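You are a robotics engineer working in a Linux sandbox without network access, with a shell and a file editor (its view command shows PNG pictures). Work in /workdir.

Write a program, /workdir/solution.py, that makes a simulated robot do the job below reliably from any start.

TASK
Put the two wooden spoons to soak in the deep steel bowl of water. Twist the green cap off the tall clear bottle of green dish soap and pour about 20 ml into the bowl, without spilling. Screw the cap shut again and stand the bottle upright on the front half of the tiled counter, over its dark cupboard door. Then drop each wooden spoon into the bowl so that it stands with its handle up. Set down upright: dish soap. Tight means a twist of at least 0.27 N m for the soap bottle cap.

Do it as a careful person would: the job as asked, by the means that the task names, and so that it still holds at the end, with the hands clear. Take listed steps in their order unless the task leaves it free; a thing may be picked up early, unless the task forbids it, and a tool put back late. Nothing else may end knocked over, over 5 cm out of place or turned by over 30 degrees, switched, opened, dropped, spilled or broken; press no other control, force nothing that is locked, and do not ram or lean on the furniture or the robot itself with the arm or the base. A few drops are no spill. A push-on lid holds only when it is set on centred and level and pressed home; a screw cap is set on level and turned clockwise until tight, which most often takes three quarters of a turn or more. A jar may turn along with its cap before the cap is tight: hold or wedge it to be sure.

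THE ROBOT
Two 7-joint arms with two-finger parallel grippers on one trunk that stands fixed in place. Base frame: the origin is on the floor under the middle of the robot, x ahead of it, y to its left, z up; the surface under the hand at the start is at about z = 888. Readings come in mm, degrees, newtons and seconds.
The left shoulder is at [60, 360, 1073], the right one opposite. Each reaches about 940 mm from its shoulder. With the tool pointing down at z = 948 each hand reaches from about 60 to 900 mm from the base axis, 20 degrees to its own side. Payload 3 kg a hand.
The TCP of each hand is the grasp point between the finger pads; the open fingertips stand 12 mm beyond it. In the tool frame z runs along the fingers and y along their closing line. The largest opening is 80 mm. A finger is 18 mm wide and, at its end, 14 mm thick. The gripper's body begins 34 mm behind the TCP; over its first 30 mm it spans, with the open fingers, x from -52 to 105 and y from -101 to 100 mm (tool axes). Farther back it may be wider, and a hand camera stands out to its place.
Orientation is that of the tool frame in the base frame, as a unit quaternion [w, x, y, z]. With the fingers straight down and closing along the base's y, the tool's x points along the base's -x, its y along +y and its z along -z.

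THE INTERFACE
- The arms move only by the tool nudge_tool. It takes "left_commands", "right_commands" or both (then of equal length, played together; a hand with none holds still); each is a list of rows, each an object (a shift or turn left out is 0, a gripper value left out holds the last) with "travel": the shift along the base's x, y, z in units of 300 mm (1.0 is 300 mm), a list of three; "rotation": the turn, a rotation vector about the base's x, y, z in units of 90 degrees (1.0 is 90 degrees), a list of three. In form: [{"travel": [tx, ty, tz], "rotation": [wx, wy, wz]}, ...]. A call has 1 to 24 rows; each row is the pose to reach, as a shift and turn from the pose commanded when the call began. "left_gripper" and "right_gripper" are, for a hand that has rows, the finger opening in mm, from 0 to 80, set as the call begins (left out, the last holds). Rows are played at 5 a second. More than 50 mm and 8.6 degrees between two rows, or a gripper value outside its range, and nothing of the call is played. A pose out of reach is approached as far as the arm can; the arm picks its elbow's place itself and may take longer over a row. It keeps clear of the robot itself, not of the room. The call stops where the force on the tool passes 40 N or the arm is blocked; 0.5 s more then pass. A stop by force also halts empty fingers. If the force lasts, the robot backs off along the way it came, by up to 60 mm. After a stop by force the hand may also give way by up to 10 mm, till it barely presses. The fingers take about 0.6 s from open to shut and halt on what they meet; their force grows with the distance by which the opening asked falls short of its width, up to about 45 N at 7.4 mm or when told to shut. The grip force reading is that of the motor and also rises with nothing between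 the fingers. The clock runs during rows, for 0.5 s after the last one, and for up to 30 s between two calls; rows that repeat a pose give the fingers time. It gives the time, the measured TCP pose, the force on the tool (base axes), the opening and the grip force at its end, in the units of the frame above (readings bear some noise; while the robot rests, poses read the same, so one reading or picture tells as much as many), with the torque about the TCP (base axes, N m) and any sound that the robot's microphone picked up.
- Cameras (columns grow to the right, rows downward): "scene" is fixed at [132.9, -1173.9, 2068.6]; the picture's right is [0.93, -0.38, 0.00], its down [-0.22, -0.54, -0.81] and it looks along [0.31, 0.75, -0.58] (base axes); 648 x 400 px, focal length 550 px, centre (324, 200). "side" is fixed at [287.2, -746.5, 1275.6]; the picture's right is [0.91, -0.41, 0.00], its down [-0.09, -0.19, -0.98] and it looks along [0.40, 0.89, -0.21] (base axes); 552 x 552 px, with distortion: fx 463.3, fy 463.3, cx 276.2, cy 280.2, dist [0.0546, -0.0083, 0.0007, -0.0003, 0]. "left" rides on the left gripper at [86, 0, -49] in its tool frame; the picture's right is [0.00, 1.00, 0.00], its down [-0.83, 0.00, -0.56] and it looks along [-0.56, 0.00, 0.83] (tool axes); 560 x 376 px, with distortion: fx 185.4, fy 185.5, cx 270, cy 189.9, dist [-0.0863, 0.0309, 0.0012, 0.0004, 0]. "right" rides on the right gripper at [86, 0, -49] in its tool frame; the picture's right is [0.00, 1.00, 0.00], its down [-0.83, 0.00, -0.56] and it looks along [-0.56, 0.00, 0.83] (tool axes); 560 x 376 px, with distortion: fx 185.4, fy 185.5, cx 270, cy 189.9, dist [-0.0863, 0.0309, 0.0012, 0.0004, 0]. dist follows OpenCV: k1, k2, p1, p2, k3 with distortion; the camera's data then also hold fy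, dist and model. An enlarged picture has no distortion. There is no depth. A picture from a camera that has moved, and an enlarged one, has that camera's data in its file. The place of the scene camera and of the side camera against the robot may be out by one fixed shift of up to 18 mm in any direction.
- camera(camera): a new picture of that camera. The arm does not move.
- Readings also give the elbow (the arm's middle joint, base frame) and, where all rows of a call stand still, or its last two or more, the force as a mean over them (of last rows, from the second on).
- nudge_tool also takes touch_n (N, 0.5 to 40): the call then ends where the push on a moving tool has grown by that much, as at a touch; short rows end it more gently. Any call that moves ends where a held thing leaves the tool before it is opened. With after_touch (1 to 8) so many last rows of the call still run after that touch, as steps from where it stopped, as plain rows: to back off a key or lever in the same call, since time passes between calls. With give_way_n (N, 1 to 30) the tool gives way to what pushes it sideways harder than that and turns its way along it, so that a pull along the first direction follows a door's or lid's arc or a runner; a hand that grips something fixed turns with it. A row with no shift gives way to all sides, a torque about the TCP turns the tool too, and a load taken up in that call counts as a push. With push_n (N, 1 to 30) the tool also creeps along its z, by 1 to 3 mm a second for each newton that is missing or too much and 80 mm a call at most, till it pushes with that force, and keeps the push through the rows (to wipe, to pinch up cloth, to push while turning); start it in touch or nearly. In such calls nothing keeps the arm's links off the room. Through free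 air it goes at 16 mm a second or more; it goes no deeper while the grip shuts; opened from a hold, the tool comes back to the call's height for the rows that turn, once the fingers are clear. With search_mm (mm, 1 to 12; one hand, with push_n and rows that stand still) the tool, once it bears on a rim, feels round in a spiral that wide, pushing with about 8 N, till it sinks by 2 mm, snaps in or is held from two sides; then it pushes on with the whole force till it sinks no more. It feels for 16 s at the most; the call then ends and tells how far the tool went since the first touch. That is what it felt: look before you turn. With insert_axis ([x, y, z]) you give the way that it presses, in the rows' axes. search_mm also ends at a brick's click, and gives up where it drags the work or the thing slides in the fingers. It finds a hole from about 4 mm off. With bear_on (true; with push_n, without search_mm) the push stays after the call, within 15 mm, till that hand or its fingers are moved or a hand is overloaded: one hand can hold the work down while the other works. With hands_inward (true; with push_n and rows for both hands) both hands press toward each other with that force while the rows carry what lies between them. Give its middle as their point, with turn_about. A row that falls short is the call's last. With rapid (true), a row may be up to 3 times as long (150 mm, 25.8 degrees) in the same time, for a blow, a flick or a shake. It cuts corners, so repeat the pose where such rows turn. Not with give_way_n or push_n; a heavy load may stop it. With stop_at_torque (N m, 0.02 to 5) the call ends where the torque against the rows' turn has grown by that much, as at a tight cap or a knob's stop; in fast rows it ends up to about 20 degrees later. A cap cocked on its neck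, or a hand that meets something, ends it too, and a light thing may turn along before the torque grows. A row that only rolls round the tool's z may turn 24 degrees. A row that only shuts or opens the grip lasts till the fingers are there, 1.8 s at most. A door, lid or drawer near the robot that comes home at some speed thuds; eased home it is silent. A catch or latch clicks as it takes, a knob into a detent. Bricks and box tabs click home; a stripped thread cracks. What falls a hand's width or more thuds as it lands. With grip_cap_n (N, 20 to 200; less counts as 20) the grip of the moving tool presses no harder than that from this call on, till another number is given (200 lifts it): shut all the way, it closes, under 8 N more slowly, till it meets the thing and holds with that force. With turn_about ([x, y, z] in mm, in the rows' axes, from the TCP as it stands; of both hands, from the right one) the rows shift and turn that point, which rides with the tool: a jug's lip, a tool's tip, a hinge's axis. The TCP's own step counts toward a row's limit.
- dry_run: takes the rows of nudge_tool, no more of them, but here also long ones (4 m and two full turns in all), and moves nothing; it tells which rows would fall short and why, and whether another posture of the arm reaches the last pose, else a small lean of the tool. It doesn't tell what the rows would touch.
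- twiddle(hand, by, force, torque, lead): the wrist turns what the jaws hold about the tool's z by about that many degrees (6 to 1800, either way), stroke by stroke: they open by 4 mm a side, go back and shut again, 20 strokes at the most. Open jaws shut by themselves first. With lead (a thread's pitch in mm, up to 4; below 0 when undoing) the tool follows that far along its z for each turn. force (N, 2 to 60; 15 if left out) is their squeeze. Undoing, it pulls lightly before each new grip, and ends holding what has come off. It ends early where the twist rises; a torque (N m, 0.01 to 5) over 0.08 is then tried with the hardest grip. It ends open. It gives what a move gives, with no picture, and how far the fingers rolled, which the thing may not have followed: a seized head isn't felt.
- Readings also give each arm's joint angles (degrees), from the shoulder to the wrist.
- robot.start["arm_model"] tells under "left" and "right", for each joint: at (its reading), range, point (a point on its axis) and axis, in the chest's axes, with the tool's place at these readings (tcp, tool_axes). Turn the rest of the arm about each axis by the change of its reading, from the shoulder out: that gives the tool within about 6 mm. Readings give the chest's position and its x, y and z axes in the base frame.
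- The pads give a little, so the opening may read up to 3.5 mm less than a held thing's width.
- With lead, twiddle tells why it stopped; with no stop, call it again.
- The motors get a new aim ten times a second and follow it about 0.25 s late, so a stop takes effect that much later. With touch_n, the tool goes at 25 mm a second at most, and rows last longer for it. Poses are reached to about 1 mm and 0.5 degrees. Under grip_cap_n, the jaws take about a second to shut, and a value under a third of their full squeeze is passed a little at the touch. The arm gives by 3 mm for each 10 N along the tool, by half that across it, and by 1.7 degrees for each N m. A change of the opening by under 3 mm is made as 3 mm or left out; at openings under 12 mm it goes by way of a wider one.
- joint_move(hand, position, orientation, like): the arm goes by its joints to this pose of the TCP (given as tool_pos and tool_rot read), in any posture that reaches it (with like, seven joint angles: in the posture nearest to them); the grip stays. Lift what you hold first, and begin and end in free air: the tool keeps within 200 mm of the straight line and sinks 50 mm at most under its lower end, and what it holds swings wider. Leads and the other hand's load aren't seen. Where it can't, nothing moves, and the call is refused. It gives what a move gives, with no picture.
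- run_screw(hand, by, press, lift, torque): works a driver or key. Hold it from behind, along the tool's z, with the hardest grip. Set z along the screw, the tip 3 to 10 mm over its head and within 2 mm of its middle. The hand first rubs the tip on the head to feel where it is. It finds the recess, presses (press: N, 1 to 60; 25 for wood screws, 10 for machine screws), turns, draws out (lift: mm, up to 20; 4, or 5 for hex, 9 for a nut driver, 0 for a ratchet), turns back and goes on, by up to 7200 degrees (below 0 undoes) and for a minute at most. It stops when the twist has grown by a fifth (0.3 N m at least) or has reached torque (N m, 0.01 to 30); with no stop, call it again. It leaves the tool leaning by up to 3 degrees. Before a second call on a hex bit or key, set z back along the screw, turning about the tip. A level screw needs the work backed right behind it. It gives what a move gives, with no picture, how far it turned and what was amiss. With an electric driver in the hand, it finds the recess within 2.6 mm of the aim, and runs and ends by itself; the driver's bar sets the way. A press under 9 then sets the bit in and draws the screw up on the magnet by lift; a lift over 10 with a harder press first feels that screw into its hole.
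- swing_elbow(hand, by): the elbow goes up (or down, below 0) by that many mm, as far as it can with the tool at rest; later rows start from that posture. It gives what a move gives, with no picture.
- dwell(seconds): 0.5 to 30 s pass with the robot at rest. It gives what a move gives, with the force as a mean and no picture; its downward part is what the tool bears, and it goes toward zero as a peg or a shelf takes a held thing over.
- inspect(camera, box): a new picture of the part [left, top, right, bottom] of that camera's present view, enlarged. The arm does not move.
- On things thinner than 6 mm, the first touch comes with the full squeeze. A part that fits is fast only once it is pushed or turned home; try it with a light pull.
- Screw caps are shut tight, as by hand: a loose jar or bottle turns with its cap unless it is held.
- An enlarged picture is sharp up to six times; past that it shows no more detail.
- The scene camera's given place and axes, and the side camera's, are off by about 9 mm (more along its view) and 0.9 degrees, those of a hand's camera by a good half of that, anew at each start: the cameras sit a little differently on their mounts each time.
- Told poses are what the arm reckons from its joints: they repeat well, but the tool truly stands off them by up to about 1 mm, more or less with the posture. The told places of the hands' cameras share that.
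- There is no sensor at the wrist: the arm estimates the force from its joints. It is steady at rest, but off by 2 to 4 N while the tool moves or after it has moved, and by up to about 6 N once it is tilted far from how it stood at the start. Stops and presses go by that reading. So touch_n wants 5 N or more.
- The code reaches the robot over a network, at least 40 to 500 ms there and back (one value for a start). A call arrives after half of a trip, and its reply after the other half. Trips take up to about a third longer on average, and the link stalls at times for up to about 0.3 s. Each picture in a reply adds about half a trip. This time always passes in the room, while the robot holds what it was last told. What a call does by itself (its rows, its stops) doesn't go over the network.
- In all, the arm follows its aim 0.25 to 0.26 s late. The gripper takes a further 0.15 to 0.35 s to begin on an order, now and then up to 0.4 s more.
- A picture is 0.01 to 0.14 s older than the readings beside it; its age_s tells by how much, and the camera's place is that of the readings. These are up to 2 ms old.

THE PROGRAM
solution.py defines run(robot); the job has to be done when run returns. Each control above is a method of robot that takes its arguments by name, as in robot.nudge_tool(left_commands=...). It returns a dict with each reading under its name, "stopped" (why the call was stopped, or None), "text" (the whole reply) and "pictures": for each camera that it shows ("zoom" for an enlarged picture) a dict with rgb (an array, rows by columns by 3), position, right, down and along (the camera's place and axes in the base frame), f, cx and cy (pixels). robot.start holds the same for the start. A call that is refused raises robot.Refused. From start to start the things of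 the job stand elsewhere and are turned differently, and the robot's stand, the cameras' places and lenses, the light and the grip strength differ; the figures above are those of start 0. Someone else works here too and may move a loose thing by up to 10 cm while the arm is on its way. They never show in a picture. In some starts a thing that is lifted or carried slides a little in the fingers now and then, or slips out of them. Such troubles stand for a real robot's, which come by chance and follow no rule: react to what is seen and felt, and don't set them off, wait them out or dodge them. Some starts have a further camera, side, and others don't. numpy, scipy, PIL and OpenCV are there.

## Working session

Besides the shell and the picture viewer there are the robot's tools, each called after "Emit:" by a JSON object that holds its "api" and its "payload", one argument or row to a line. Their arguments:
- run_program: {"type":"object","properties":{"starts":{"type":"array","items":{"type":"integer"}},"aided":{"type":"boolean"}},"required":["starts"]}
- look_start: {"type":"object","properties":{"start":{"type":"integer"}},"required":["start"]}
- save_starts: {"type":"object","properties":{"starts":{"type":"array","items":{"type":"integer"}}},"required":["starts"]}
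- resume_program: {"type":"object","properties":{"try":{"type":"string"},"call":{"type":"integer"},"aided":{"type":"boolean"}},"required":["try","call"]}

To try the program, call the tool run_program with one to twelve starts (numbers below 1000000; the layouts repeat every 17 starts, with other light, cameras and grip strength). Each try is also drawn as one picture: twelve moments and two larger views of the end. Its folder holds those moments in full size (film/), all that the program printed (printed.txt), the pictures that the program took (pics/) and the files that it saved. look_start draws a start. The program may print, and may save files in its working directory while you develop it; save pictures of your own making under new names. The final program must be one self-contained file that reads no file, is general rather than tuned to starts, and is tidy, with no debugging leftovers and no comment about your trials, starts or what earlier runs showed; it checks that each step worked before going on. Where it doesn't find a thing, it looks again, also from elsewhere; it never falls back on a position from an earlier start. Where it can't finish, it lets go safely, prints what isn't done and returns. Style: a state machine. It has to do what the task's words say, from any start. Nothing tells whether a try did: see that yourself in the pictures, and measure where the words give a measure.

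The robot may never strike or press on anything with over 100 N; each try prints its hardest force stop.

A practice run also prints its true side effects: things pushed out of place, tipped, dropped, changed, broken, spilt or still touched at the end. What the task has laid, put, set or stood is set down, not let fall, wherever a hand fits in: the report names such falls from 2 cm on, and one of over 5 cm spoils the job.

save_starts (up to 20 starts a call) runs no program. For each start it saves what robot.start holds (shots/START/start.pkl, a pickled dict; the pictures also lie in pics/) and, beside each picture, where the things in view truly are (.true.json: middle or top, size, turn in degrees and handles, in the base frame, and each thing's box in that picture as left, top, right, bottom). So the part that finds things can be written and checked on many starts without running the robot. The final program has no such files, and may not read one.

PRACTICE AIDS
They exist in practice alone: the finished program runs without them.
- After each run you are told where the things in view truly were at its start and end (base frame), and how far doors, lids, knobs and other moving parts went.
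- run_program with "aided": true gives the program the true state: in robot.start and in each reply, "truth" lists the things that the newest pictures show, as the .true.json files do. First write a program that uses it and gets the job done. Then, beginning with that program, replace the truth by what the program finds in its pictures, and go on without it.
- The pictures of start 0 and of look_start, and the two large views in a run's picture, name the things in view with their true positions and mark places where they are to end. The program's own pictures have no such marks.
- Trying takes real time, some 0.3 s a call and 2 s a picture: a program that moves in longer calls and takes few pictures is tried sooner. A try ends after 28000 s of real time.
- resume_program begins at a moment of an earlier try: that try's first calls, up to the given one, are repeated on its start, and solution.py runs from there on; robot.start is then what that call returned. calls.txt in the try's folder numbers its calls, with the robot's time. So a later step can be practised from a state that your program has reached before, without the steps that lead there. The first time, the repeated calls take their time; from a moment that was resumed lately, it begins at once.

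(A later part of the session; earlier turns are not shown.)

```bash
cd /workdir && cat dev/j_job.py
```

```text
# ---------------------------------------------------------------- the job

DOSE, SHORTFALL = 20.0, 2.5          # the soap to pour, and by how much it may fall short
CAP_WIDTH, WAIST_WIDTH, PITCH = 30.4, 38.6, 3.3
CAP_YAW = -45.0                      # the left hand's yaw over the bottle
OVER_CAP = np.array([(0, 0, 75), (0, 0, 50), (-30, 0, 55), (-60, 0, 55)], float)    # where it hovers, if in reach
GOAL = ((-95.0, 95.0), (-105.0, 125.0))    # where the bottle's axis stands well over the cupboard door
DIP, KEPT = 110.0, 19.0              # the bottle's tilt in a dip, and the soap that stays in it at that tilt
FLOW, LAG = 0.128, 0.4               # the rest decays by this for each row that the dip is held, less so many rows
VIEWPOINTS = np.array([(0, 0, 0), (0, 55, -15), (-35, -45, 25), (-55, 25, 0)], float)    # shifts for a new look

# After trouble in a state: the state that tries again, and the one that follows when patience has run out.
PATIENCE = 6
REMEDIES = {
    "get_bearings": ("get_bearings", "report"),
    "survey": ("survey", "park_hands"),
    "place_bottle": ("free_hands", "free_hands"),
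    "hold_bottle": ("free_hands", "free_hands"),
    "open_bottle": ("open_bottle", "free_hands"),
    "gauge_soap": ("gauge_soap", "close_bottle"),
    "pour": ("bring_back", "bring_back"),
    "bring_back": ("bring_back", "free_hands"),
    "close_bottle": ("open_bottle", "free_hands"),
    "stand_bottle": ("free_hands", "free_hands"),
    "choose_spoon": ("survey", "park_hands"),
    "soak_spoon": ("free_hands", "free_hands"),
    "shift_spoon": ("free_hands", "free_hands"),
    "nudge_spoon": ("free_hands", "free_hands"),
    "free_hands": ("free_hands", "report"),
    "park_hands": ("report", "report"),
}


class Job:
    """Each state is a method that returns the name of the next one, or raises Trouble."""

    def __init__(self, robot):
        self.start, self.rig = robot.start, Rig(robot)
        self.eyes = Eyes(self.rig)
        self.troubles, self.given_up = dict.fromkeys(REMEDIES, 0), False
        self.counter = self.planner = self.bowl = self.foot = None
        self.work = self.hold = self.label = self.seat = self.ahead = self.gauge = self.step = None
        self.way_back = {}    # for a hand that holds something: poses that lead to where it can set it down
        self.full = self.left = self.expected = None
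        self.dips, self.steeper, self.shut = 0, 0.0, True
        self.spoons, self.standing, self.tried = [], [], []
        self.steps = self.dropped = 0

    def work_through(self, state):
        while state:
            try:
                state = getattr(self, state)()
            except (Trouble, self.rig.robot.Refused) as trouble:
                print(f"{state.replace('_', ' ')}: {trouble}")
                self.troubles[state] += 1
                worn_out = self.troubles[state] > PATIENCE
                self.given_up |= worn_out
                state = REMEDIES[state][worn_out]

    def poured(self):
        return self.full - self.left if self.dips else 0.0

    def dosed(self):
        return self.poured() > DOSE - SHORTFALL

    def bottle_stands(self):
        return self.foot is not None and inside(*self.counter.local(self.foot)[:2], GOAL)

    # ------------------------------------------------------------ moving and looking about

    def travel(self, hand, *poses, ignore=()):
        """Go to the first of the poses that has a free way. A hand that is hemmed in steps up and aside first."""
        for aside, rise in (((0,), (0,)), ((-70, 0, 70), (30, 70))):
            for pose in poses:
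                ways = self.planner.ways(hand)
                ways.branch(x=aside, y=aside, z=rise)
                ways.go("aside", moved(ways["pose"], vector(ways["x"], ways["y"], ways["z"])), ignore=ignore)
                route(ways, pose, ignore=ignore)
                if len(ways):
                    way = ways.first()
                    return self.rig.reach(hand, way["aside"], way["up"], way["over"], way["end"])
        raise Trouble(f"no free way for the {hand} hand")

    def lower_first(self):
        return sorted(HANDS, key=lambda hand: self.rig.pose(hand)[2])

    def park(self):
        x = min(330, self.counter.origin[0] - 130)
        for hand in self.lower_first():
            self.travel(hand, pose_at([x, 400 if hand == "left" else -450, 1300]))

    def viewpoint(self, *states):
        """A shift that differs after each trouble in these states."""
        return VIEWPOINTS[sum(self.troubles[state] for state in states) % len(VIEWPOINTS)]

    def lookout(self, hand):
        shift = self.viewpoint("get_bearings", "survey", "choose_spoon")
        return pose_at(self.counter.place(-60, -90 if hand == "left" else -400, 350) + shift)

    def look_over(self, hand, *areas):
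        """Enlarged pictures of parts of the counter."""
        return [self.eyes.zoom(hand, self.counter.place(*choices(*area))) for area in areas]

    def sink_view(self):
        return self.eyes.zoom("right", corners(self.counter.place(*np.mean(SINK, 1), 70), [160, 180, 70]))

    def note_bowl(self, bowl):
        self.bowl = bowl
        self.planner.put("bowl", (bowl.centre + 15 * UP, 100, RIM_RADIUS + 5))

    def note_bottle(self, foot):
        self.foot = foot
        self.planner.put("bottle", (foot + 215 * UP, 215, 40), (foot + 280 * UP, 70, 22))

    def rest_of_way_back(self, hand):
        way = self.way_back[hand]
        return way[np.argmin(norm(np.array(way)[:, :3] - self.rig.pose(hand)[:3])):]

    def release(self, hand, width):
        """Open the fingers, a little at first if they hold something."""
        if self.way_back.pop(hand, None) and self.rig.width(hand) + 12 < width:
            self.rig.grip(hand, self.rig.width(hand) + 6)
        self.rig.grip(hand, width)

    def let_go(self, hand, width, back):
        """Open the fingers and draw them back along their length."""
        self.release(hand, width)
        self.rig.shift(hand, -back * self.rig.tool(hand)[1][:, 2], step=15)

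    def get_bearings(self):
        if self.troubles["get_bearings"]:
            self.rig.move("right", pose_at([480, -250, 1330] + 2 * self.viewpoint("get_bearings")))
        counter, match = find_counter(self.eyes.whole("right"))
        if match < 0.6:
            raise Trouble("the counter is not to be seen")
        self.counter, self.planner = counter, Planner(self.rig, self.start, counter)
        for hand in ("right", "left"):
            self.travel(hand, self.lookout(hand))
            if not self.eyes.calibrate(hand):
                raise Trouble(f"the {hand} camera does not show its fingers")
        counter, match = find_counter(self.eyes.whole("right"))
        if match > 0.6:
            self.counter = self.planner.counter = counter
        return "survey"

    def survey(self):
        """See where everything is now, and go on with the first step that is not done."""
        for hand in self.lower_first():
            self.travel(hand, self.lookout(hand))
            self.rig.unwind(hand)
        views = [self.eyes.whole(hand) for hand in HANDS]
        for hand, view in zip(HANDS, views):
            view.tiles = self.eyes.tiles[hand] = tile_colour(view, self.counter)
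        foot = find_foot(views, self.counter.origin, 220)
        if foot is None:
            raise Trouble("the soap bottle is not to be seen standing")
        self.note_bottle(foot)
        view = self.sink_view()
        bowl, match = find_bowl(view, self.counter)
        if match < 0.4:
            raise Trouble("the bowl is not to be seen")
        self.note_bowl(bowl)
        views = self.look_over("left", ((-150, 130), (-260, 170)), ((100, 415), (-340, 130)))
        views += self.look_over("right", ((-150, 60), (-645, -160)), ((50, 415), (-645, -120)))
        lying, standing = find_spoons(views, self.counter, 2), find_standing(view, bowl)[:self.dropped]
        clearest = sorted(lying + standing, key=lambda spoon: spoon.match)[-2:]
        self.spoons, self.standing = ([spoon for spoon in spoons if spoon in clearest] for spoons in (lying, standing))
        self.planner.put_spoons("flat spoons", self.spoons)
        self.planner.put_spoons("standing spoons", self.standing)
        if not self.dosed():
            self.work = plan_work(self.planner, self.bowl, self.spoons)
            return "place_bottle"
        if not self.bottle_stands():
            return "stand_bottle"
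        return "choose_spoon" if len(self.standing) < 2 else "park_hands"

    # ------------------------------------------------------------ the shut bottle

    def look_at_cap(self, yaw=CAP_YAW):
        """Hover over the cap, following it if it has been moved, and note where the bottle stands."""
        for _ in range(4):
            self.travel("left", *pose_at(self.foot + CAP_GRIP * UP + OVER_CAP, yaw), ignore=("bottle",))
            view = self.eyes.zoom("left", corners(self.foot + CAP_GRIP * UP, [34, 34, 10]))
            foot, match = find_cap(view, self.foot, 20)
            if match > 0.6 and norm(foot - self.foot) < 12:
                self.note_bottle(foot)
                return view
            if match <= 0.6:
                foot, match = find_cap(self.eyes.whole("left"), self.foot, 130)
            if match < 0.25:
                break
            self.note_bottle(foot)
        raise Trouble("the cap is not to be seen")

    def look_at_bottle(self):
        """Note where the bottle stands. Returns the azimuth that its label faces away from."""
        top = self.look_at_cap()
        yaw, match = find_yaw(self.eyes.zoom("left", corners(self.foot + 10 * UP, [58, 58, 10])), self.foot)
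        if match < 0.4:
            raise Trouble("the bottle's foot is not to be seen")
        return find_front(top, self.foot, yaw)

    def cap_in_place(self):
        """Whether the left hand, where it is, sees the cap as last noted."""
        foot, match = find_cap(self.eyes.zoom("left", corners(self.foot + CAP_GRIP * UP, [34, 34, 10])), self.foot, 20)
        return match > 0.35 and norm(foot - self.foot) < 6

    def holds_cap(self):
        return "left" in self.way_back and abs(self.rig.width("left") - CAP_WIDTH) < 2.5

    def take_cap(self):
        rig, pose = self.rig, pose_at(self.foot + CAP_GRIP * UP, self.rig.pose("left")[3])
        rig.reach("left", moved(pose, 30 * UP), left_gripper=70.0, step=15)
        if not rig.move("left", pose, touch_n=8) and self.cap_in_place():
            rig.grip("left", 0)
            self.way_back["left"] = [moved(pose, 28 * UP), pose]
        if not self.holds_cap():
            self.let_go("left", 70, 70)
            raise Trouble("the fingers missed the cap")

    def carry_bottle(self, place, twist):
        """Lift the shut bottle by its cap, and set it down at a place, turned by twist."""
        rig, ways = self.rig, carry_ways(self.planner, self.foot, place, twist)
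        if not len(ways):
            raise Trouble("the left hand can't carry the bottle")
        way = ways.first()
        if abs(way["grip"][3] - rig.pose("left")[3]) > 3:
            self.look_at_cap(way["grip"][3])
        self.take_cap()
        start = rig.pose("left")
        path = np.linspace(self.foot, place, 12)
        spoons = [spoon.at(np.linspace(0, SPOON, 30)) for spoon in self.spoons]
        lift = 28 if spoons and spatial.distance.cdist(path, np.concatenate(spoons)).min() < 70 else 12
        end = pose_at(place + CAP_GRIP * UP, start[3] + twist)
        rig.reach("left", moved(start, lift * UP), step=8)
        rig.reach("left", moved(end, lift * UP), step=15, swing=7)
        rig.move("left", moved(end, -1 * UP), step=3, touch_n=6)
        self.note_bottle(place)
        self.let_go("left", 70, 70)

    def place_bottle(self):
        place, azimuth = self.work
        for _ in range(5):
            twist = wrap(azimuth - self.look_at_bottle())
            if norm(self.foot - place) < 10 and abs(twist) < 5:
                self.work = (self.foot, azimuth - twist)
                return "hold_bottle"
            self.carry_bottle(place, twist)
        raise Trouble("the bottle does not stay where it is put")

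    def grip_waist(self):
        if abs(self.rig.grip("right", 0) - WAIST_WIDTH) > 3:
            raise Trouble("the fingers missed the bottle's waist")
        self.way_back["right"] = [self.hold]

    def hold_bottle(self):
        rig, (place, azimuth) = self.rig, self.work
        ways = self.planner.ways("right")
        hold_ways(ways, place[None], [azimuth])
        if not len(ways):
            raise Trouble("the right hand can't reach the bottle")
        way = ways.first()
        self.hold, self.seat, self.ahead = way["hold"], None, None
        rig.reach("right", way["high"], right_gripper=80.0)
        for name in ("before", "hold"):
            rig.reach("right", way[name], step=20)
            if not self.cap_in_place():
                raise Trouble("the bottle has been moved")
        self.grip_waist()
        return "open_bottle"

    def stand_bottle(self):
        places = free_places(self.counter, self.spoons)[0]
        if not len(places):
            raise Trouble("there is no room for the bottle over the cupboard door")
        self.look_at_cap()
        self.carry_bottle(places[np.argmin(norm(places - self.work[0]))], 0.0)
        self.look_at_cap()
        return "survey"

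    # ------------------------------------------------------------ the open bottle

    def label_view(self):
        point, axes = self.rig.tool("right")
        return self.eyes.zoom("right", point + Label.points(8.0, 8.0).reshape(-1, 3) @ axes.T), (point, axes)

    def unscrew(self):
        """Take the gripped cap off. The first time, note where it sat and how the right hand has the label."""
        rig, self.shut = self.rig, False
        for _ in range(3):
            if "come off" in rig.call("twiddle", hand="left", by=-720, force=45, torque=1.0, lead=-PITCH)["text"]:
                seat = rig.pose("left")
                if self.seat is None:
                    self.seat = pose_at(at_height(seat, TOP + CAP_GRIP + PITCH), seat[3])
                    self.label = Label(*self.label_view())
                if not rig.shift("left", 20 * UP, touch_n=9):
                    return
                rig.move("left", seat)
        self.let_go("left", 70, 70)
        raise Trouble("the cap does not come off")

    def open_bottle(self):
        rig = self.rig
        if not self.holds_cap():
            self.look_at_cap()
            self.take_cap()
            self.unscrew()
        ways = gauge_ways(self.planner, *self.work, ignore=("bottle",))
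        if not len(ways):
            raise Trouble("the left hand can't get to where it sees the soap")
        self.gauge = way = ways.first()
        on_counter = pose_at(at_height(way["gauge"], TOP + 12), way["yaw"])
        self.way_back["left"] = [way["above"], way["aside"], way["gauge"], on_counter]
        rig.reach("left", way["above"], way["aside"], way["gauge"], step=30)
        if not self.holds_cap():
            raise Trouble("the cap is not in the hand")
        return "close_bottle" if self.dosed() else "gauge_soap"

    def read_level(self):
        """The soap in the standing bottle and how far ahead it stands, by several looks unless one is as expected."""
        (foot, azimuth), readings = self.work, []
        for rise in (0, 20, 40):
            self.rig.reach("left", moved(self.gauge["gauge"], (rise + 15 * self.troubles["gauge_soap"]) * UP))
            self.rig.wait(1.5)
            view = self.eyes.zoom("left", corners(foot + 12 * UP, [52, 52, 22]))
            volume, ahead, misfit = find_soap(view, foot, azimuth)
            if misfit < 1.0:
                if self.expected is not None and abs(volume - self.expected) < 2:
                    return volume, ahead
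                readings.append((volume, ahead))
        if not readings:
            raise Trouble("the soap's level can't be read")
        return np.median(readings, 0)

    def gauge_soap(self):
        before, (self.left, ahead) = self.left, self.read_level()
        if self.ahead is not None:    # the neck has moved with the soap
            self.seat = moved(self.seat, (ahead - self.ahead) * heading(self.work[1]))
        self.ahead = ahead
        if not self.dips:
            self.full = self.left
        elif before - self.left < 0.3 * (before - self.expected):
            self.steeper += 3
        self.given_up |= self.dips > 6 and not self.dosed()
        return "close_bottle" if self.dosed() or self.given_up else "pour"

    def gripped(self, pose, most=20.0):
        """The right hand's pose that holds the bottle as this pose would if it had not slipped."""
        lean = pose[4] - np.clip(self.label.pivot, -most, most)
        return carrying(self.label.slide * [1, 0, 1], pose[:3], pose[3], lean)

    def bring(self, *poses, step=30):
        """Carry the open bottle through the poses, and make up for any slip at the last."""
        for _ in range(3):
            self.rig.reach("right", *map(self.gripped, poses), step=step, swing=6)
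            if abs(self.rig.width("right") - WAIST_WIDTH) > 15:
                raise Trouble("the bottle is not in the hand")
            poses, pivot = poses[-1:], self.label.pivot
            self.label.follow(*self.label_view())
            if abs(self.label.pivot - pivot) < 0.5:
                return

    def pour(self):
        """Dip the bottle's mouth over the bowl, for as long as the missing soap takes to run out."""
        rig, ways = self.rig, self.planner.ways("right")
        pour_ways(ways, self.bowl)
        ways.rank(-abs(ways["aim"] - 90) / 100, 1)
        if not len(ways):
            raise Trouble("the bottle can't be brought over the bowl")
        way = ways.first()
        self.way_back["right"] = [way["near"], way["away"], way["lifted"], self.hold]
        rig.reach("right", *map(self.gripped, (way["lifted"], way["away"], way["near"])), step=30, swing=6)
        bowl, match = find_bowl(self.sink_view(), self.counter)
        if match > 0.45 and norm((bowl.centre - self.bowl.centre)[:2]) > 25:
            way["lip"] = way["lip"] + at_height(bowl.centre - self.bowl.centre, 0)
            self.note_bowl(bowl)
        ready, level = pour_pose(way["lip"] + 40 * UP, way["yaw"], 80), pour_pose(way["lip"], way["yaw"], 92)
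        self.bring(ready)
        play = np.clip(-self.label.pivot, 0, 2)    # a bottle that has rocked back may rock forward again
        tipped = pour_pose(way["lip"], way["yaw"], DIP + self.steeper - play)
        loose = max(self.left - KEPT, 1.0)
        decay = -np.log(max(1 - (DOSE - self.poured()) / loose, 0.25))
        rows = max(round(decay / FLOW + LAG), 1)
        self.expected = self.left - loose * (1 - np.exp(-FLOW * (rows - LAG)))
        self.dips += 1
        dip = [level, *[tipped] * (1 + rows), level, ready]
        rig.reach("right", *map(self.gripped, dip), step=30, swing=6.2 + self.steeper / 3)
        return "bring_back"

    def bring_back(self):
        """Set the open bottle down where it stood, and grip it anew if it has slipped."""
        rig = self.rig
        self.bring(*self.rest_of_way_back("right")[:-1], moved(self.hold, 25 * UP))
        down = self.gripped(self.hold, 6)
        down[2] = min(down[2], self.hold[2]) - 1.5
        rig.move("right", down, touch_n=6, step=3)
        self.way_back["right"] = [self.hold]
        self.label.follow(*self.label_view())
        if abs(self.label.pivot) > 1.2 or norm(self.label.slide) > 1.8:
            rig.grip("right", 50)
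            rig.reach("right", self.hold, step=3, swing=2)
            self.grip_waist()
            self.label = Label(*self.label_view())
        return "gauge_soap"

    def seat_cap(self):
        """Lower the held cap onto the neck, trying round the expected place until it sinks to its thread."""
        rig, yaw = self.rig, self.rig.pose("left")[3]
        seat = pose_at(self.seat[:3], yaw + wrap(self.seat[3] - yaw))
        for shift in (np.zeros(3), *RING[::12] * 3.3, *RING[3::6] * 6.2, *RING[::4] * 9.3):
            rig.reach("left", moved(seat, shift + 16 * UP), step=15)
            rig.move("left", moved(seat, shift - 4 * UP), touch_n=6, step=4)
            if -3 < rig.pose("left")[2] - seat[2] < 4:
                return
            rig.shift("left", (seat[2] + 16 - rig.pose("left")[2]) * UP, step=8)
        raise Trouble("the cap does not find the neck")

    def close_bottle(self):
        rig = self.rig
        rig.reach("left", self.gauge["aside"], self.gauge["above"], step=30)
        if not self.holds_cap():
            raise Trouble("the cap is not in the hand")
        self.seat_cap()
        reply = rig.call("twiddle", hand="left", by=720, force=45, torque=0.6, lead=PITCH)
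        self.let_go("left", 70, 70)
        if "torque asked" not in reply["text"] or reply["fingers rolled"] < 150:
            raise Trouble("the cap did not run home")
        self.shut = True
        self.let_go("right", 80, 100)
        return "stand_bottle" if self.dosed() else "park_hands"

    # ------------------------------------------------------------ the spoons

    def choose_spoon(self):
        if not self.spoons:
            raise Trouble("a spoon is not to be seen")
        self.steps += 1
        if self.steps > 20:
            raise Trouble("the spoons don't get into the bowl")
        self.park()
        self.step = plan_spoons(self.planner, self.bowl, self.spoons, self.standing, self.tried)
        return self.step["state"]

    def look_at_spoon(self, spoon, within):
        """The chosen spoon as the hand over it sees it, or None if it is not that near its place."""
        hand, back = self.step["hand"], self.step["back"]
        found = find_again(self.eyes.zoom(hand, corners(spoon.at(back), [115, 115, 0])), self.counter, spoon, back)
        return found if found.match > 0.3 and norm(found.at(back) - spoon.at(back)) < within else None

    def reach_spoon(self, width):
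        """Hover over the chosen spoon and lower the fingers to the counter there, checking its place on the way."""
        rig, step = self.rig, self.step
        hand, spoon, back = step["hand"], step["spoon"], step["back"]
        for way in ((step["up"], step["over"]), ()):    # shadows can mislead the close look: then look from above again
            rig.reach(hand, *way, step["end"], **{hand + "_gripper": width})
            found = self.look_at_spoon(spoon, 22)
            if not found:
                raise Trouble("the spoon is no longer where it lay")
            grip = moved(step["grip"], found.at(back) - spoon.at(back))
            grip[3] += wrap(azimuth_of(found.way) - azimuth_of(spoon.way))
            rig.reach(hand, moved(grip, 25 * UP), step=25)
            if self.look_at_spoon(found, 12):
                break
        rig.move(hand, grip, touch_n=8, step=5)
        if rig.pose(hand)[2] > grip[2] + 3:
            raise Trouble("the fingers met something above the counter")
        return grip

    def check_spoon_held(self):
        if not 8 < self.rig.width(self.step["hand"]) < 17:
            raise Trouble("the spoon is not in the fingers")

    def take_spoon(self, *names):
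        """Grip the chosen spoon, and carry it through the poses of these names."""
        rig, step, hand = self.rig, self.step, self.step["hand"]
        grip = self.reach_spoon(45.0)
        rig.grip(hand, 0)
        self.check_spoon_held()
        lifted = pose_at(at_height(grip, step["lifted"][2]), *grip[3:])
        self.way_back[hand] = [*(step[name] for name in reversed(names)), lifted, grip]
        rig.reach(hand, lifted, step=12)
        self.check_spoon_held()
        rig.reach(hand, *(step[name] for name in names), step=25, swing=7)
        self.check_spoon_held()

    def soak_spoon(self):
        rig, step, hand = self.rig, self.step, self.step["hand"]
        self.take_spoon("raised", "above")
        self.dropped += 1
        rig.reach(hand, moved(step["soak"], 30 * UP), step=15, touch_n=8)
        rig.move(hand, step["soak"], touch_n=5, step=4)
        self.tried = []
        self.let_go(hand, 50, 70)
        return "survey"

    def shift_spoon(self):
        step, hand = self.step, self.step["hand"]
        self.tried.append(step["spoon"])
        self.take_spoon("drawn", "brought")
        self.rig.move(hand, step["put"], touch_n=6, step=8)
        self.release(hand, 40)
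        self.rig.reach(hand, step["clear"], step=15)
        return "survey"

    def nudge_spoon(self):
        rig, step, hand = self.rig, self.step, self.step["hand"]
        start = self.reach_spoon(0.0)
        rig.reach(hand, moved(start, (step["drawn"] - step["grip"])[:3]), step=8)
        rig.reach(hand, step["clear"])
        return "survey"

    # ------------------------------------------------------------ letting go and ending

    def free_hands(self):
        """Set down what the hands hold, and draw them back."""
        rig = self.rig
        for hand in HANDS:
            if hand in self.way_back and rig.width(hand) > 5:
                *poses, last = self.rest_of_way_back(hand)
                rig.move(hand, *poses, step=20, swing=6)
                rig.move(hand, last, touch_n=6, step=8)
            if rig.pose(hand)[2] < TOP + 320:
                self.let_go(hand, min(rig.width(hand) + 40, 80), 90)
        return "park_hands" if self.given_up else "survey"

    def park_hands(self):
        self.park()
        return "report"

    def report(self):
        undone = [step for step, done in (
            (f"pouring {DOSE:.0f} ml of soap", self.dosed()), ("screwing the cap shut", self.shut),
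            ("standing the bottle over the cupboard door", self.bottle_stands()),
            ("standing both spoons in the bowl", len(self.standing) == 2)) if not done]
        print("Not done: " + "; ".join(undone) if undone else f"Done, with {self.poured():.0f} ml of soap.")


def run(robot):
    Job(robot).work_through("get_bearings")
```

```bash
cd /workdir && cat dev/g_plan.py dev/h_ways.py
```

```text
# ---------------------------------------------------------------- arm model and way finding

# Balls (x, y, z, radius) in the tool frame that cover fingers, gripper body, camera and wrist housing.
HAND_BALLS = np.array([(0, y, z, 28) for y in (-75, -38, 0, 38, 75) for z in (-61, -85)]
                      + [(0, -25, -16, 16), (0, 25, -16, 16), (*CAMERA_AT, 22), (50, 0, -72, 14),
                         (0, 0, -135, 50), (-62, 0, -125, 28), (0, 0, -195, 55), (0, 0, -230, 50)], float)
NO_LOAD = np.zeros((0, 4))
ARM_RADII = np.array([58, 52, 42, 45, 62, 66, 66, 65], float)

# Fixed things and the things that stand in the corner, in the counter's frame, as upright prisms:
# x from, x to, y from, y to, height from, height to, and the radius by which the outline is grown.
WORKTOP = np.array([(-180, 500, -1500, 1500, -900, 0, 0)], float)
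BASIN = np.array([(-8, 225, -517, -212, 0, 15, 0)], float)    # a load that may touch the counter keeps off it
FURNITURE = np.array([
    (415, 900, -1500, 1500, 0, 1500, 0),      # the wall
    (115, 500, 180, 1500, 0, 1500, 0),        # the side panel
    (40, 500, 200, 1500, 400, 1500, 0),       # the shelf with the oven
    (-60, 500, 230, 1500, 0, 190, 0),         # things on the next counter
    (250, 500, -1500, -650, 0, 280, 0),       # the back of the next sink
    (185, 270, -362, -362, 0, 90, 15),        # the spout
    (249, 249, -414, -310, 0, 86, 28),        # the taps
    (180, 235, 118, 118, 0, 242, 45),         # the bottles in the corner
    (267, 322, 14, 14, 0, 186, 28),
    (332, 400, 78, 160, 0, 290, 32),
], float)


class Arm:
    """Kinematics of one arm for many postures at once."""

    def __init__(self, start, hand):
        model, chest, chest_axes = start["arm_model"][hand], start["chest position"], np.array(start["chest axes"])
        self.side = 1 if hand == "left" else -1
        self.zero, self.range = np.array(model["at"]), np.array(model["range"])
        self.pivots = chest + np.array([*model["point"], model["tcp"]]) @ chest_axes
        self.spins = np.array(model["axis"]) @ chest_axes
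        self.spins /= norm(self.spins)[:, None]
        self.cross = np.cross(np.eye(3), self.spins[:, None])
        self.tool = Rotation.from_matrix((np.array(model["tool_axes"]) @ chest_axes).T).as_matrix()

    def forward(self, joints):
        """The joints' points with the TCP last, the joints' axes, and the tool's axes."""
        angles = np.radians(joints - self.zero)[..., None, None]
        turns = np.eye(3) + np.sin(angles) * self.cross + (1 - np.cos(angles)) * (self.cross @ self.cross)
        points, spins, axes = [np.tile(self.pivots[0], (len(joints), 1))], [], np.eye(3)
        for i in range(7):
            axes = axes @ turns[:, i]
            spins.append(axes @ self.spins[i])
            points.append(points[-1] + axes @ (self.pivots[i + 1] - self.pivots[i]))
        return np.stack(points, 1), np.stack(spins, 1), axes @ self.tool

    def follow(self, joints, poses):
        """The nearest postures that reach the poses, and how far they miss them."""
        goal = axes_of(poses)
        elbow = np.maximum(joints[:, 3], 33)    # a stretched elbow bends the usual way
        joints = np.c_[joints[:, :3], elbow, joints[:, 4:]]
        for step in range(4):
            points, spins, axes = self.forward(joints)
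            miss = np.c_[(poses[:, :3] - points[:, 7]) / 300, np.cross(axes, goal, axis=1).sum(2) / 2]
            if step == 3:
                return joints, norm(miss) * 300
            jacobian = np.concatenate([np.cross(spins, points[:, 7:] - points[:, :7]) / 300, spins], 2)
            square = jacobian.transpose(0, 2, 1) @ jacobian + 2e-3 * np.eye(6)
            joints = joints + np.degrees(jacobian @ np.linalg.solve(square, miss[..., None]))[..., 0]

    def slack(self, joints):
        """How many degrees the posture keeps from the joints' limits and from a stretched elbow."""
        limits = np.minimum(joints - self.range[:, 0], self.range[:, 1] - joints).min(-1)
        return np.minimum(limits, joints[..., 3] - 30)

    def balls(self, joints, load=NO_LOAD):
        """Centres and radii of balls that cover the arm, the hand and its load."""
        points, spins, axes = self.forward(joints)
        elbow, wrist, aside = points[:, 3], points[:, 4], self.side * spins[:, 5]
        forearm = wrist - elbow
        arm = np.stack([wrist, wrist - 75 * aside, elbow + 0.75 * forearm - 70 * aside,
                        elbow + 0.55 * forearm - 40 * aside, elbow + 0.35 * forearm,
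                        elbow - 45 * spins[:, 3], elbow + 45 * spins[:, 3], (points[:, 1] + points[:, 2]) / 2], 1)
        held = np.hstack([np.broadcast_to(part, (len(joints), *part.shape[-2:])) for part in (HAND_BALLS, load)])
        centres = points[:, 7:] + held[..., :3] @ axes.transpose(0, 2, 1)
        return np.concatenate([arm, centres], 1), np.c_[np.tile(ARM_RADII, (len(joints), 1)), held[..., 3]]


def prism_distance(points, prisms):
    """From each point to the nearest prism; below 0 inside one."""
    points, prisms = points.astype(np.float32)[..., None], prisms.astype(np.float32).T
    x, y, z = (np.maximum(prisms[2 * i] - points[..., i, :], points[..., i, :] - prisms[2 * i + 1]) for i in range(3))
    flat = np.hypot(np.maximum(x, 0), np.maximum(y, 0)) + np.minimum(np.maximum(x, y), 0) - prisms[6]
    return (np.hypot(np.maximum(flat, 0), np.maximum(z, 0)) + np.minimum(np.maximum(flat, z), 0)).min(-1, initial=1e3)


class Ways:
    """Candidate ways of one hand, followed side by side; those that fail drop out as they go.

    A way's merit is 1 with ample room and joint range all along it, and 0 at the least that will do.
    A hand that stands cramped at the start may go on if it gains room.
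    """

    def __init__(self, planner, hand, pose, joints):
        self.planner, self.hand, self.arm = planner, hand, planner.arms[hand]
        self.start_pose, self.start_joints = pose, joints[None]
        self.notes = {"pose": pose[None], "joints": joints[None], "merit": np.ones(1)}

    def __getitem__(self, name):
        return self.notes[name]

    def __len__(self):
        return len(self["merit"])

    def note(self, **values):
        self.notes.update({name: np.array(value) for name, value in values.items()})

    def keep(self, which):
        self.notes = {name: values[which] for name, values in self.notes.items()}

    def branch(self, **options):
        """Split each way into one for every combination of the options."""
        which, *values = choices(np.arange(len(self)), *options.values())
        self.keep(which)
        self.note(**dict(zip(options, values)))

    def turn_to(self, yaw):
        """Split each way into the turns left and right to a yaw (noted as "yaw")."""
        self.note(yaw=self["pose"][:, 3] + (yaw - self["pose"][:, 3]) % 360)
        self.branch(round_about=(0, -360))
        self.note(yaw=self["yaw"] + self["round_about"])
        self.keep(abs(self["yaw"] - self["pose"][:, 3]) < 300)

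    def go(self, name, poses, load=None, ignore=(), spare=()):
        """Extend each way in a straight line to its pose, which is noted under name.

        Things named in ignore count neither for the arm nor for its load; those in spare count for the arm alone.
        """
        self.note(**{name: np.broadcast_to(poses, (len(self), 5)), "origin": self["pose"]})
        if not len(self):
            return
        count = len(between(self["pose"], self[name], 35.0, 12.0))
        cramped = 12 - self.planner.room(self.hand, self.start_joints, NO_LOAD, ignore, spare)[0]
        least_slack = min(8, self.arm.slack(self.start_joints)[0] - 3)
        for share in np.arange(1, count + 1) / count:
            pose = self["origin"] + share * (self[name] - self["origin"])
            joints, miss = self.arm.follow(self["joints"], pose)
            room = self.planner.room(self.hand, joints, NO_LOAD if load is None else self[load], ignore, spare)
            room += np.maximum(cramped - norm(pose[:, :3] - self.start_pose[:3]) / 8, 0)
            merit = np.min([self["merit"], (room - 6) / 30, (self.arm.slack(joints) - least_slack) / 20, 2 - miss], 0)
            self.note(pose=pose, joints=joints, merit=merit)
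            self.keep(merit > 0)
            if not len(self):
                return

    def rank(self, bonus, count):
        """Keep the count best ways, the best first."""
        self.keep(np.argsort(-(self["merit"] + bonus), kind="stable")[:count])

    def best_of_each(self, name):
        """Of ranked ways that share a value of this note, keep the best one."""
        self.keep(np.sort(np.unique(self[name], return_index=True)[1]))

    def first(self):
        return {name: values[0] for name, values in self.notes.items()}


class Planner:
    """What stands where, and how much room a posture leaves."""

    def __init__(self, rig, start, counter):
        self.rig, self.counter = rig, counter
        self.arms = {hand: Arm(start, hand) for hand in HANDS}
        self.things = {"furniture": FURNITURE, "basin": BASIN}

    def put(self, name, *columns):
        """Note a thing as upright cylinders, each (point on its top, length, radius)."""
        tops = [(*self.counter.local(top), length, radius) for top, length, radius in columns]
        prisms = [(x, x, y, y, height - length, height, radius) for x, y, height, length, radius in tops]
        self.things[name] = np.reshape(prisms, (-1, 7))

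    def put_spoons(self, name, spoons):
        distances = np.linspace(20, SPOON - 6, 12)
        self.put(name, *[(point + 9 * UP, 18, 9) for spoon in spoons for point in spoon.at(distances)])

    def ways(self, hand):
        return Ways(self, hand, self.rig.pose(hand), self.rig.joints(hand))

    def room(self, hand, joints, load, ignore, spare):
        centres, radii = self.arms[hand].balls(joints, load)
        local, own = self.counter.local(centres), len(ARM_RADII) + len(HAND_BALLS)
        rooms = [3 * (prism_distance(local[:, :own], WORKTOP) - radii[:, :own])]    # its height is sure: less will do
        for part, skipped in ((slice(own), (*ignore, "basin")), (slice(own, None), (*ignore, *spare))):
            prisms = np.concatenate([prisms for name, prisms in self.things.items() if name not in skipped])
            rooms.append(prism_distance(local[:, part], prisms) - radii[:, part])
        if "other hand" not in ignore:
            other = HANDS[hand == "left"]
            others, sizes = (values[0] for values in self.arms[other].balls(self.rig.joints(other)[None]))
            gaps = spatial.distance.cdist(centres.reshape(-1, 3), others) - sizes
            rooms.append(gaps.min(1).reshape(radii.shape) - radii)
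        return np.concatenate(rooms, 1).min(1)


# ---------------------------------------------------------------- the ways that the job needs

WAIST, SHORT = 100.0, 8.0           # the bottle is held this high, the TCP this far short of its axis
LIP = np.array([162.0, 0.0, 20.0])  # the lower edge of its mouth in the tool frame
BOTTLE_BALLS = np.array([(x, 0, SHORT, r) for x, r in ((-65, 42), (0, 34), (60, 37), (110, 30), (150, 15))], float)
CAP_GRIP = 262.0


def route(ways, target, **options):
    """Extend the ways to a pose, straight or by way of higher ground nearer the robot."""
    ways.note(target=np.broadcast_to(target, (len(ways), 5)))
    ways.turn_to(ways["target"][:, 3])
    ways.branch(level=(0, 1130, 1240, 1340), nearer=(0, 150))
    ways.note(target=pose_at(ways["target"][:, :3], ways["yaw"], ways["target"][:, 4]))
    for name, end in (("up", "pose"), ("over", "target")):
        via = ways[end].copy()
        via[:, 0] -= ways["nearer"] * (name == "over")
        via[:, 2] = np.maximum(via[:, 2], ways["level"])
        ways.go(name, via, **options)
    ways.go("end", ways["target"], **options)
    ways.rank(-ways["level"] / 8000 - ways["nearer"] / 1000, len(ways))


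def carry_ways(planner, foot, place, twist):
    """The left hand, from over the bottle, takes it by the cap to a place and turns it by twist."""
    ways = planner.ways("left")
    ways.branch(share=(0, 0.5, 1))
    yaw = ways["pose"][:, 3] - ways["share"] * twist
    ways.note(first=yaw, last=yaw + twist)
    for name, point, height, yaw in (("hover", foot, 45, "first"), ("grip", foot, 0, "first"),
                                     ("put", place, 0, "last"), ("off", place, 75, "last")):
        ways.go(name, pose_at(point + (CAP_GRIP + height) * UP, ways[yaw]), ignore=("bottle",))
    ways.rank(-ways["share"] / 10, 1)
    return ways


def hold_ways(ways, foot, azimuth):
    """The right hand comes level to the bottle's waist."""
    ways.note(foot=foot, azimuth=azimuth)
    ways.turn_to(ways["azimuth"] - 180)
    for name, back, height, lean in (("high", 230, 230, -50), ("before", 85, WAIST, -90), ("hold", SHORT, WAIST, -90)):
        point = ways["foot"] - back * heading(ways["azimuth"]) + height * UP
        ways.go(name, pose_at(point, ways["yaw"], lean), ignore=("bottle", "other hand"))


def pour_pose(lip, yaw, tilt):
    return carrying(LIP, lip, yaw, tilt - 90)


def pour_ways(ways, bowl, ignore=()):
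    """The held bottle goes up, over to the bowl, and tips about its lip."""
    ways.branch(aim=np.arange(80, 125, 10))
    ways.note(load=np.tile(BOTTLE_BALLS, (len(ways), 1, 1)),
              yaw=ways["pose"][:, 3] + wrap(ways["aim"] - 180 - ways["pose"][:, 3]),
              lip=bowl.centre - 15 * heading(ways["aim"]) + [-15, 0, 60])
    options = {"load": "load", "ignore": ("bottle", *ignore), "spare": ("basin", "bowl", "flat spoons")}
    ways.go("lifted", moved(ways["pose"], 50 * UP), **options)
    for name, shift, tilt in (("away", (-100, 150, 250), 20), ("near", (-125, 30, 170), 50),
                              ("ready", (0, 0, 40), 80), ("level", (0, 0, 0), 92), ("tipped", (0, 0, 0), 112)):
        ways.go(name, pour_pose(ways["lip"] + shift, ways["yaw"], tilt), **options)


def gauge_poses(foot, azimuth):
    """Poses from which the left camera sees the soap's level, the best first."""
    rise, aside, distance, aim = choices((30, 38, 46), (10, 25, 40), (300, 250), (0, 6))
    yaw = azimuth - 90 - aside
    slope = np.radians(rise)[:, None]
    eye = foot + distance[:, None] * (np.sin(slope) * UP - np.cos(slope) * heading(yaw))
    return carrying(CAMERA_AT, eye + 10 * UP, yaw, 56 - rise - aim)


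def gauge_ways(planner, foot, azimuth, ignore=()):
    """The left hand goes from over the bottle to where it can read the level."""
    ways, poses = planner.ways("left"), gauge_poses(foot, azimuth)
    ways.go("above", pose_at(foot + (CAP_GRIP + 60) * UP, ways["pose"][0, 3]), ignore=ignore)
    ways.branch(index=np.arange(len(poses)))
    ways.turn_to(poses[ways["index"], 3])
    ways.note(gauge=pose_at(poses[ways["index"], :3], ways["yaw"], poses[ways["index"], 4]))
    ways.go("aside", pose_at(at_height(ways["gauge"], foot[2] + CAP_GRIP + 40), ways["yaw"]), ignore=ignore)
    ways.go("gauge", ways["gauge"], ignore=ignore)
    ways.rank(-ways["index"] / 30, 1)
    return ways


def free_places(counter, spoons):
    """Places over the cupboard door that are clear of the spoons, and how well each keeps out of the arms' way."""
    x, y = choices(np.arange(-70, 71, 20), np.arange(-50, 91, 20))
    places, clear = counter.place(x, y), np.ones(len(x), bool)
    for spoon in spoons:
        clear &= spatial.distance.cdist(places, spoon.at(np.linspace(0, SPOON, 30))).min(1) > 70
    return places[clear], (y - 0.5 * x)[clear] / 200


def plan_work(planner, bowl, spoons):
    """Choose where and how turned the bottle stands while it is open. Returns its foot and azimuth."""
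    ways, (places, worth) = planner.ways("right"), free_places(planner.counter, spoons)
    ways.branch(index=np.arange(len(places)), azimuth=np.arange(50, 95, 10))
    hold_ways(ways, places[ways["index"]], ways["azimuth"])
    ways.rank(0.5 * worth[ways["index"]], 120)
    pour_ways(ways, bowl, ("other hand",))
    ways.rank(0.5 * worth[ways["index"]], len(ways))
    best = (-np.inf, None, None)
    ways.best_of_each("index")
    for i in range(min(len(ways), 30)):
        gauge = gauge_ways(planner, ways["foot"][i], ways["azimuth"][i], ("other hand", "bottle"))
        if len(gauge):
            merit = min(ways["merit"][i], gauge["merit"][0]) + 0.5 * worth[ways["index"][i]] - gauge["index"][0] / 30
            if merit > best[0]:
                best = (merit, ways["foot"][i], ways["azimuth"][i])
        if best[0] > ways["merit"][i] + 0.5 * worth[ways["index"][i]] - 0.1:
            break
    if best[1] is None:
        raise Trouble("there is no place where both hands can work on the bottle")
    return best[1:]
```

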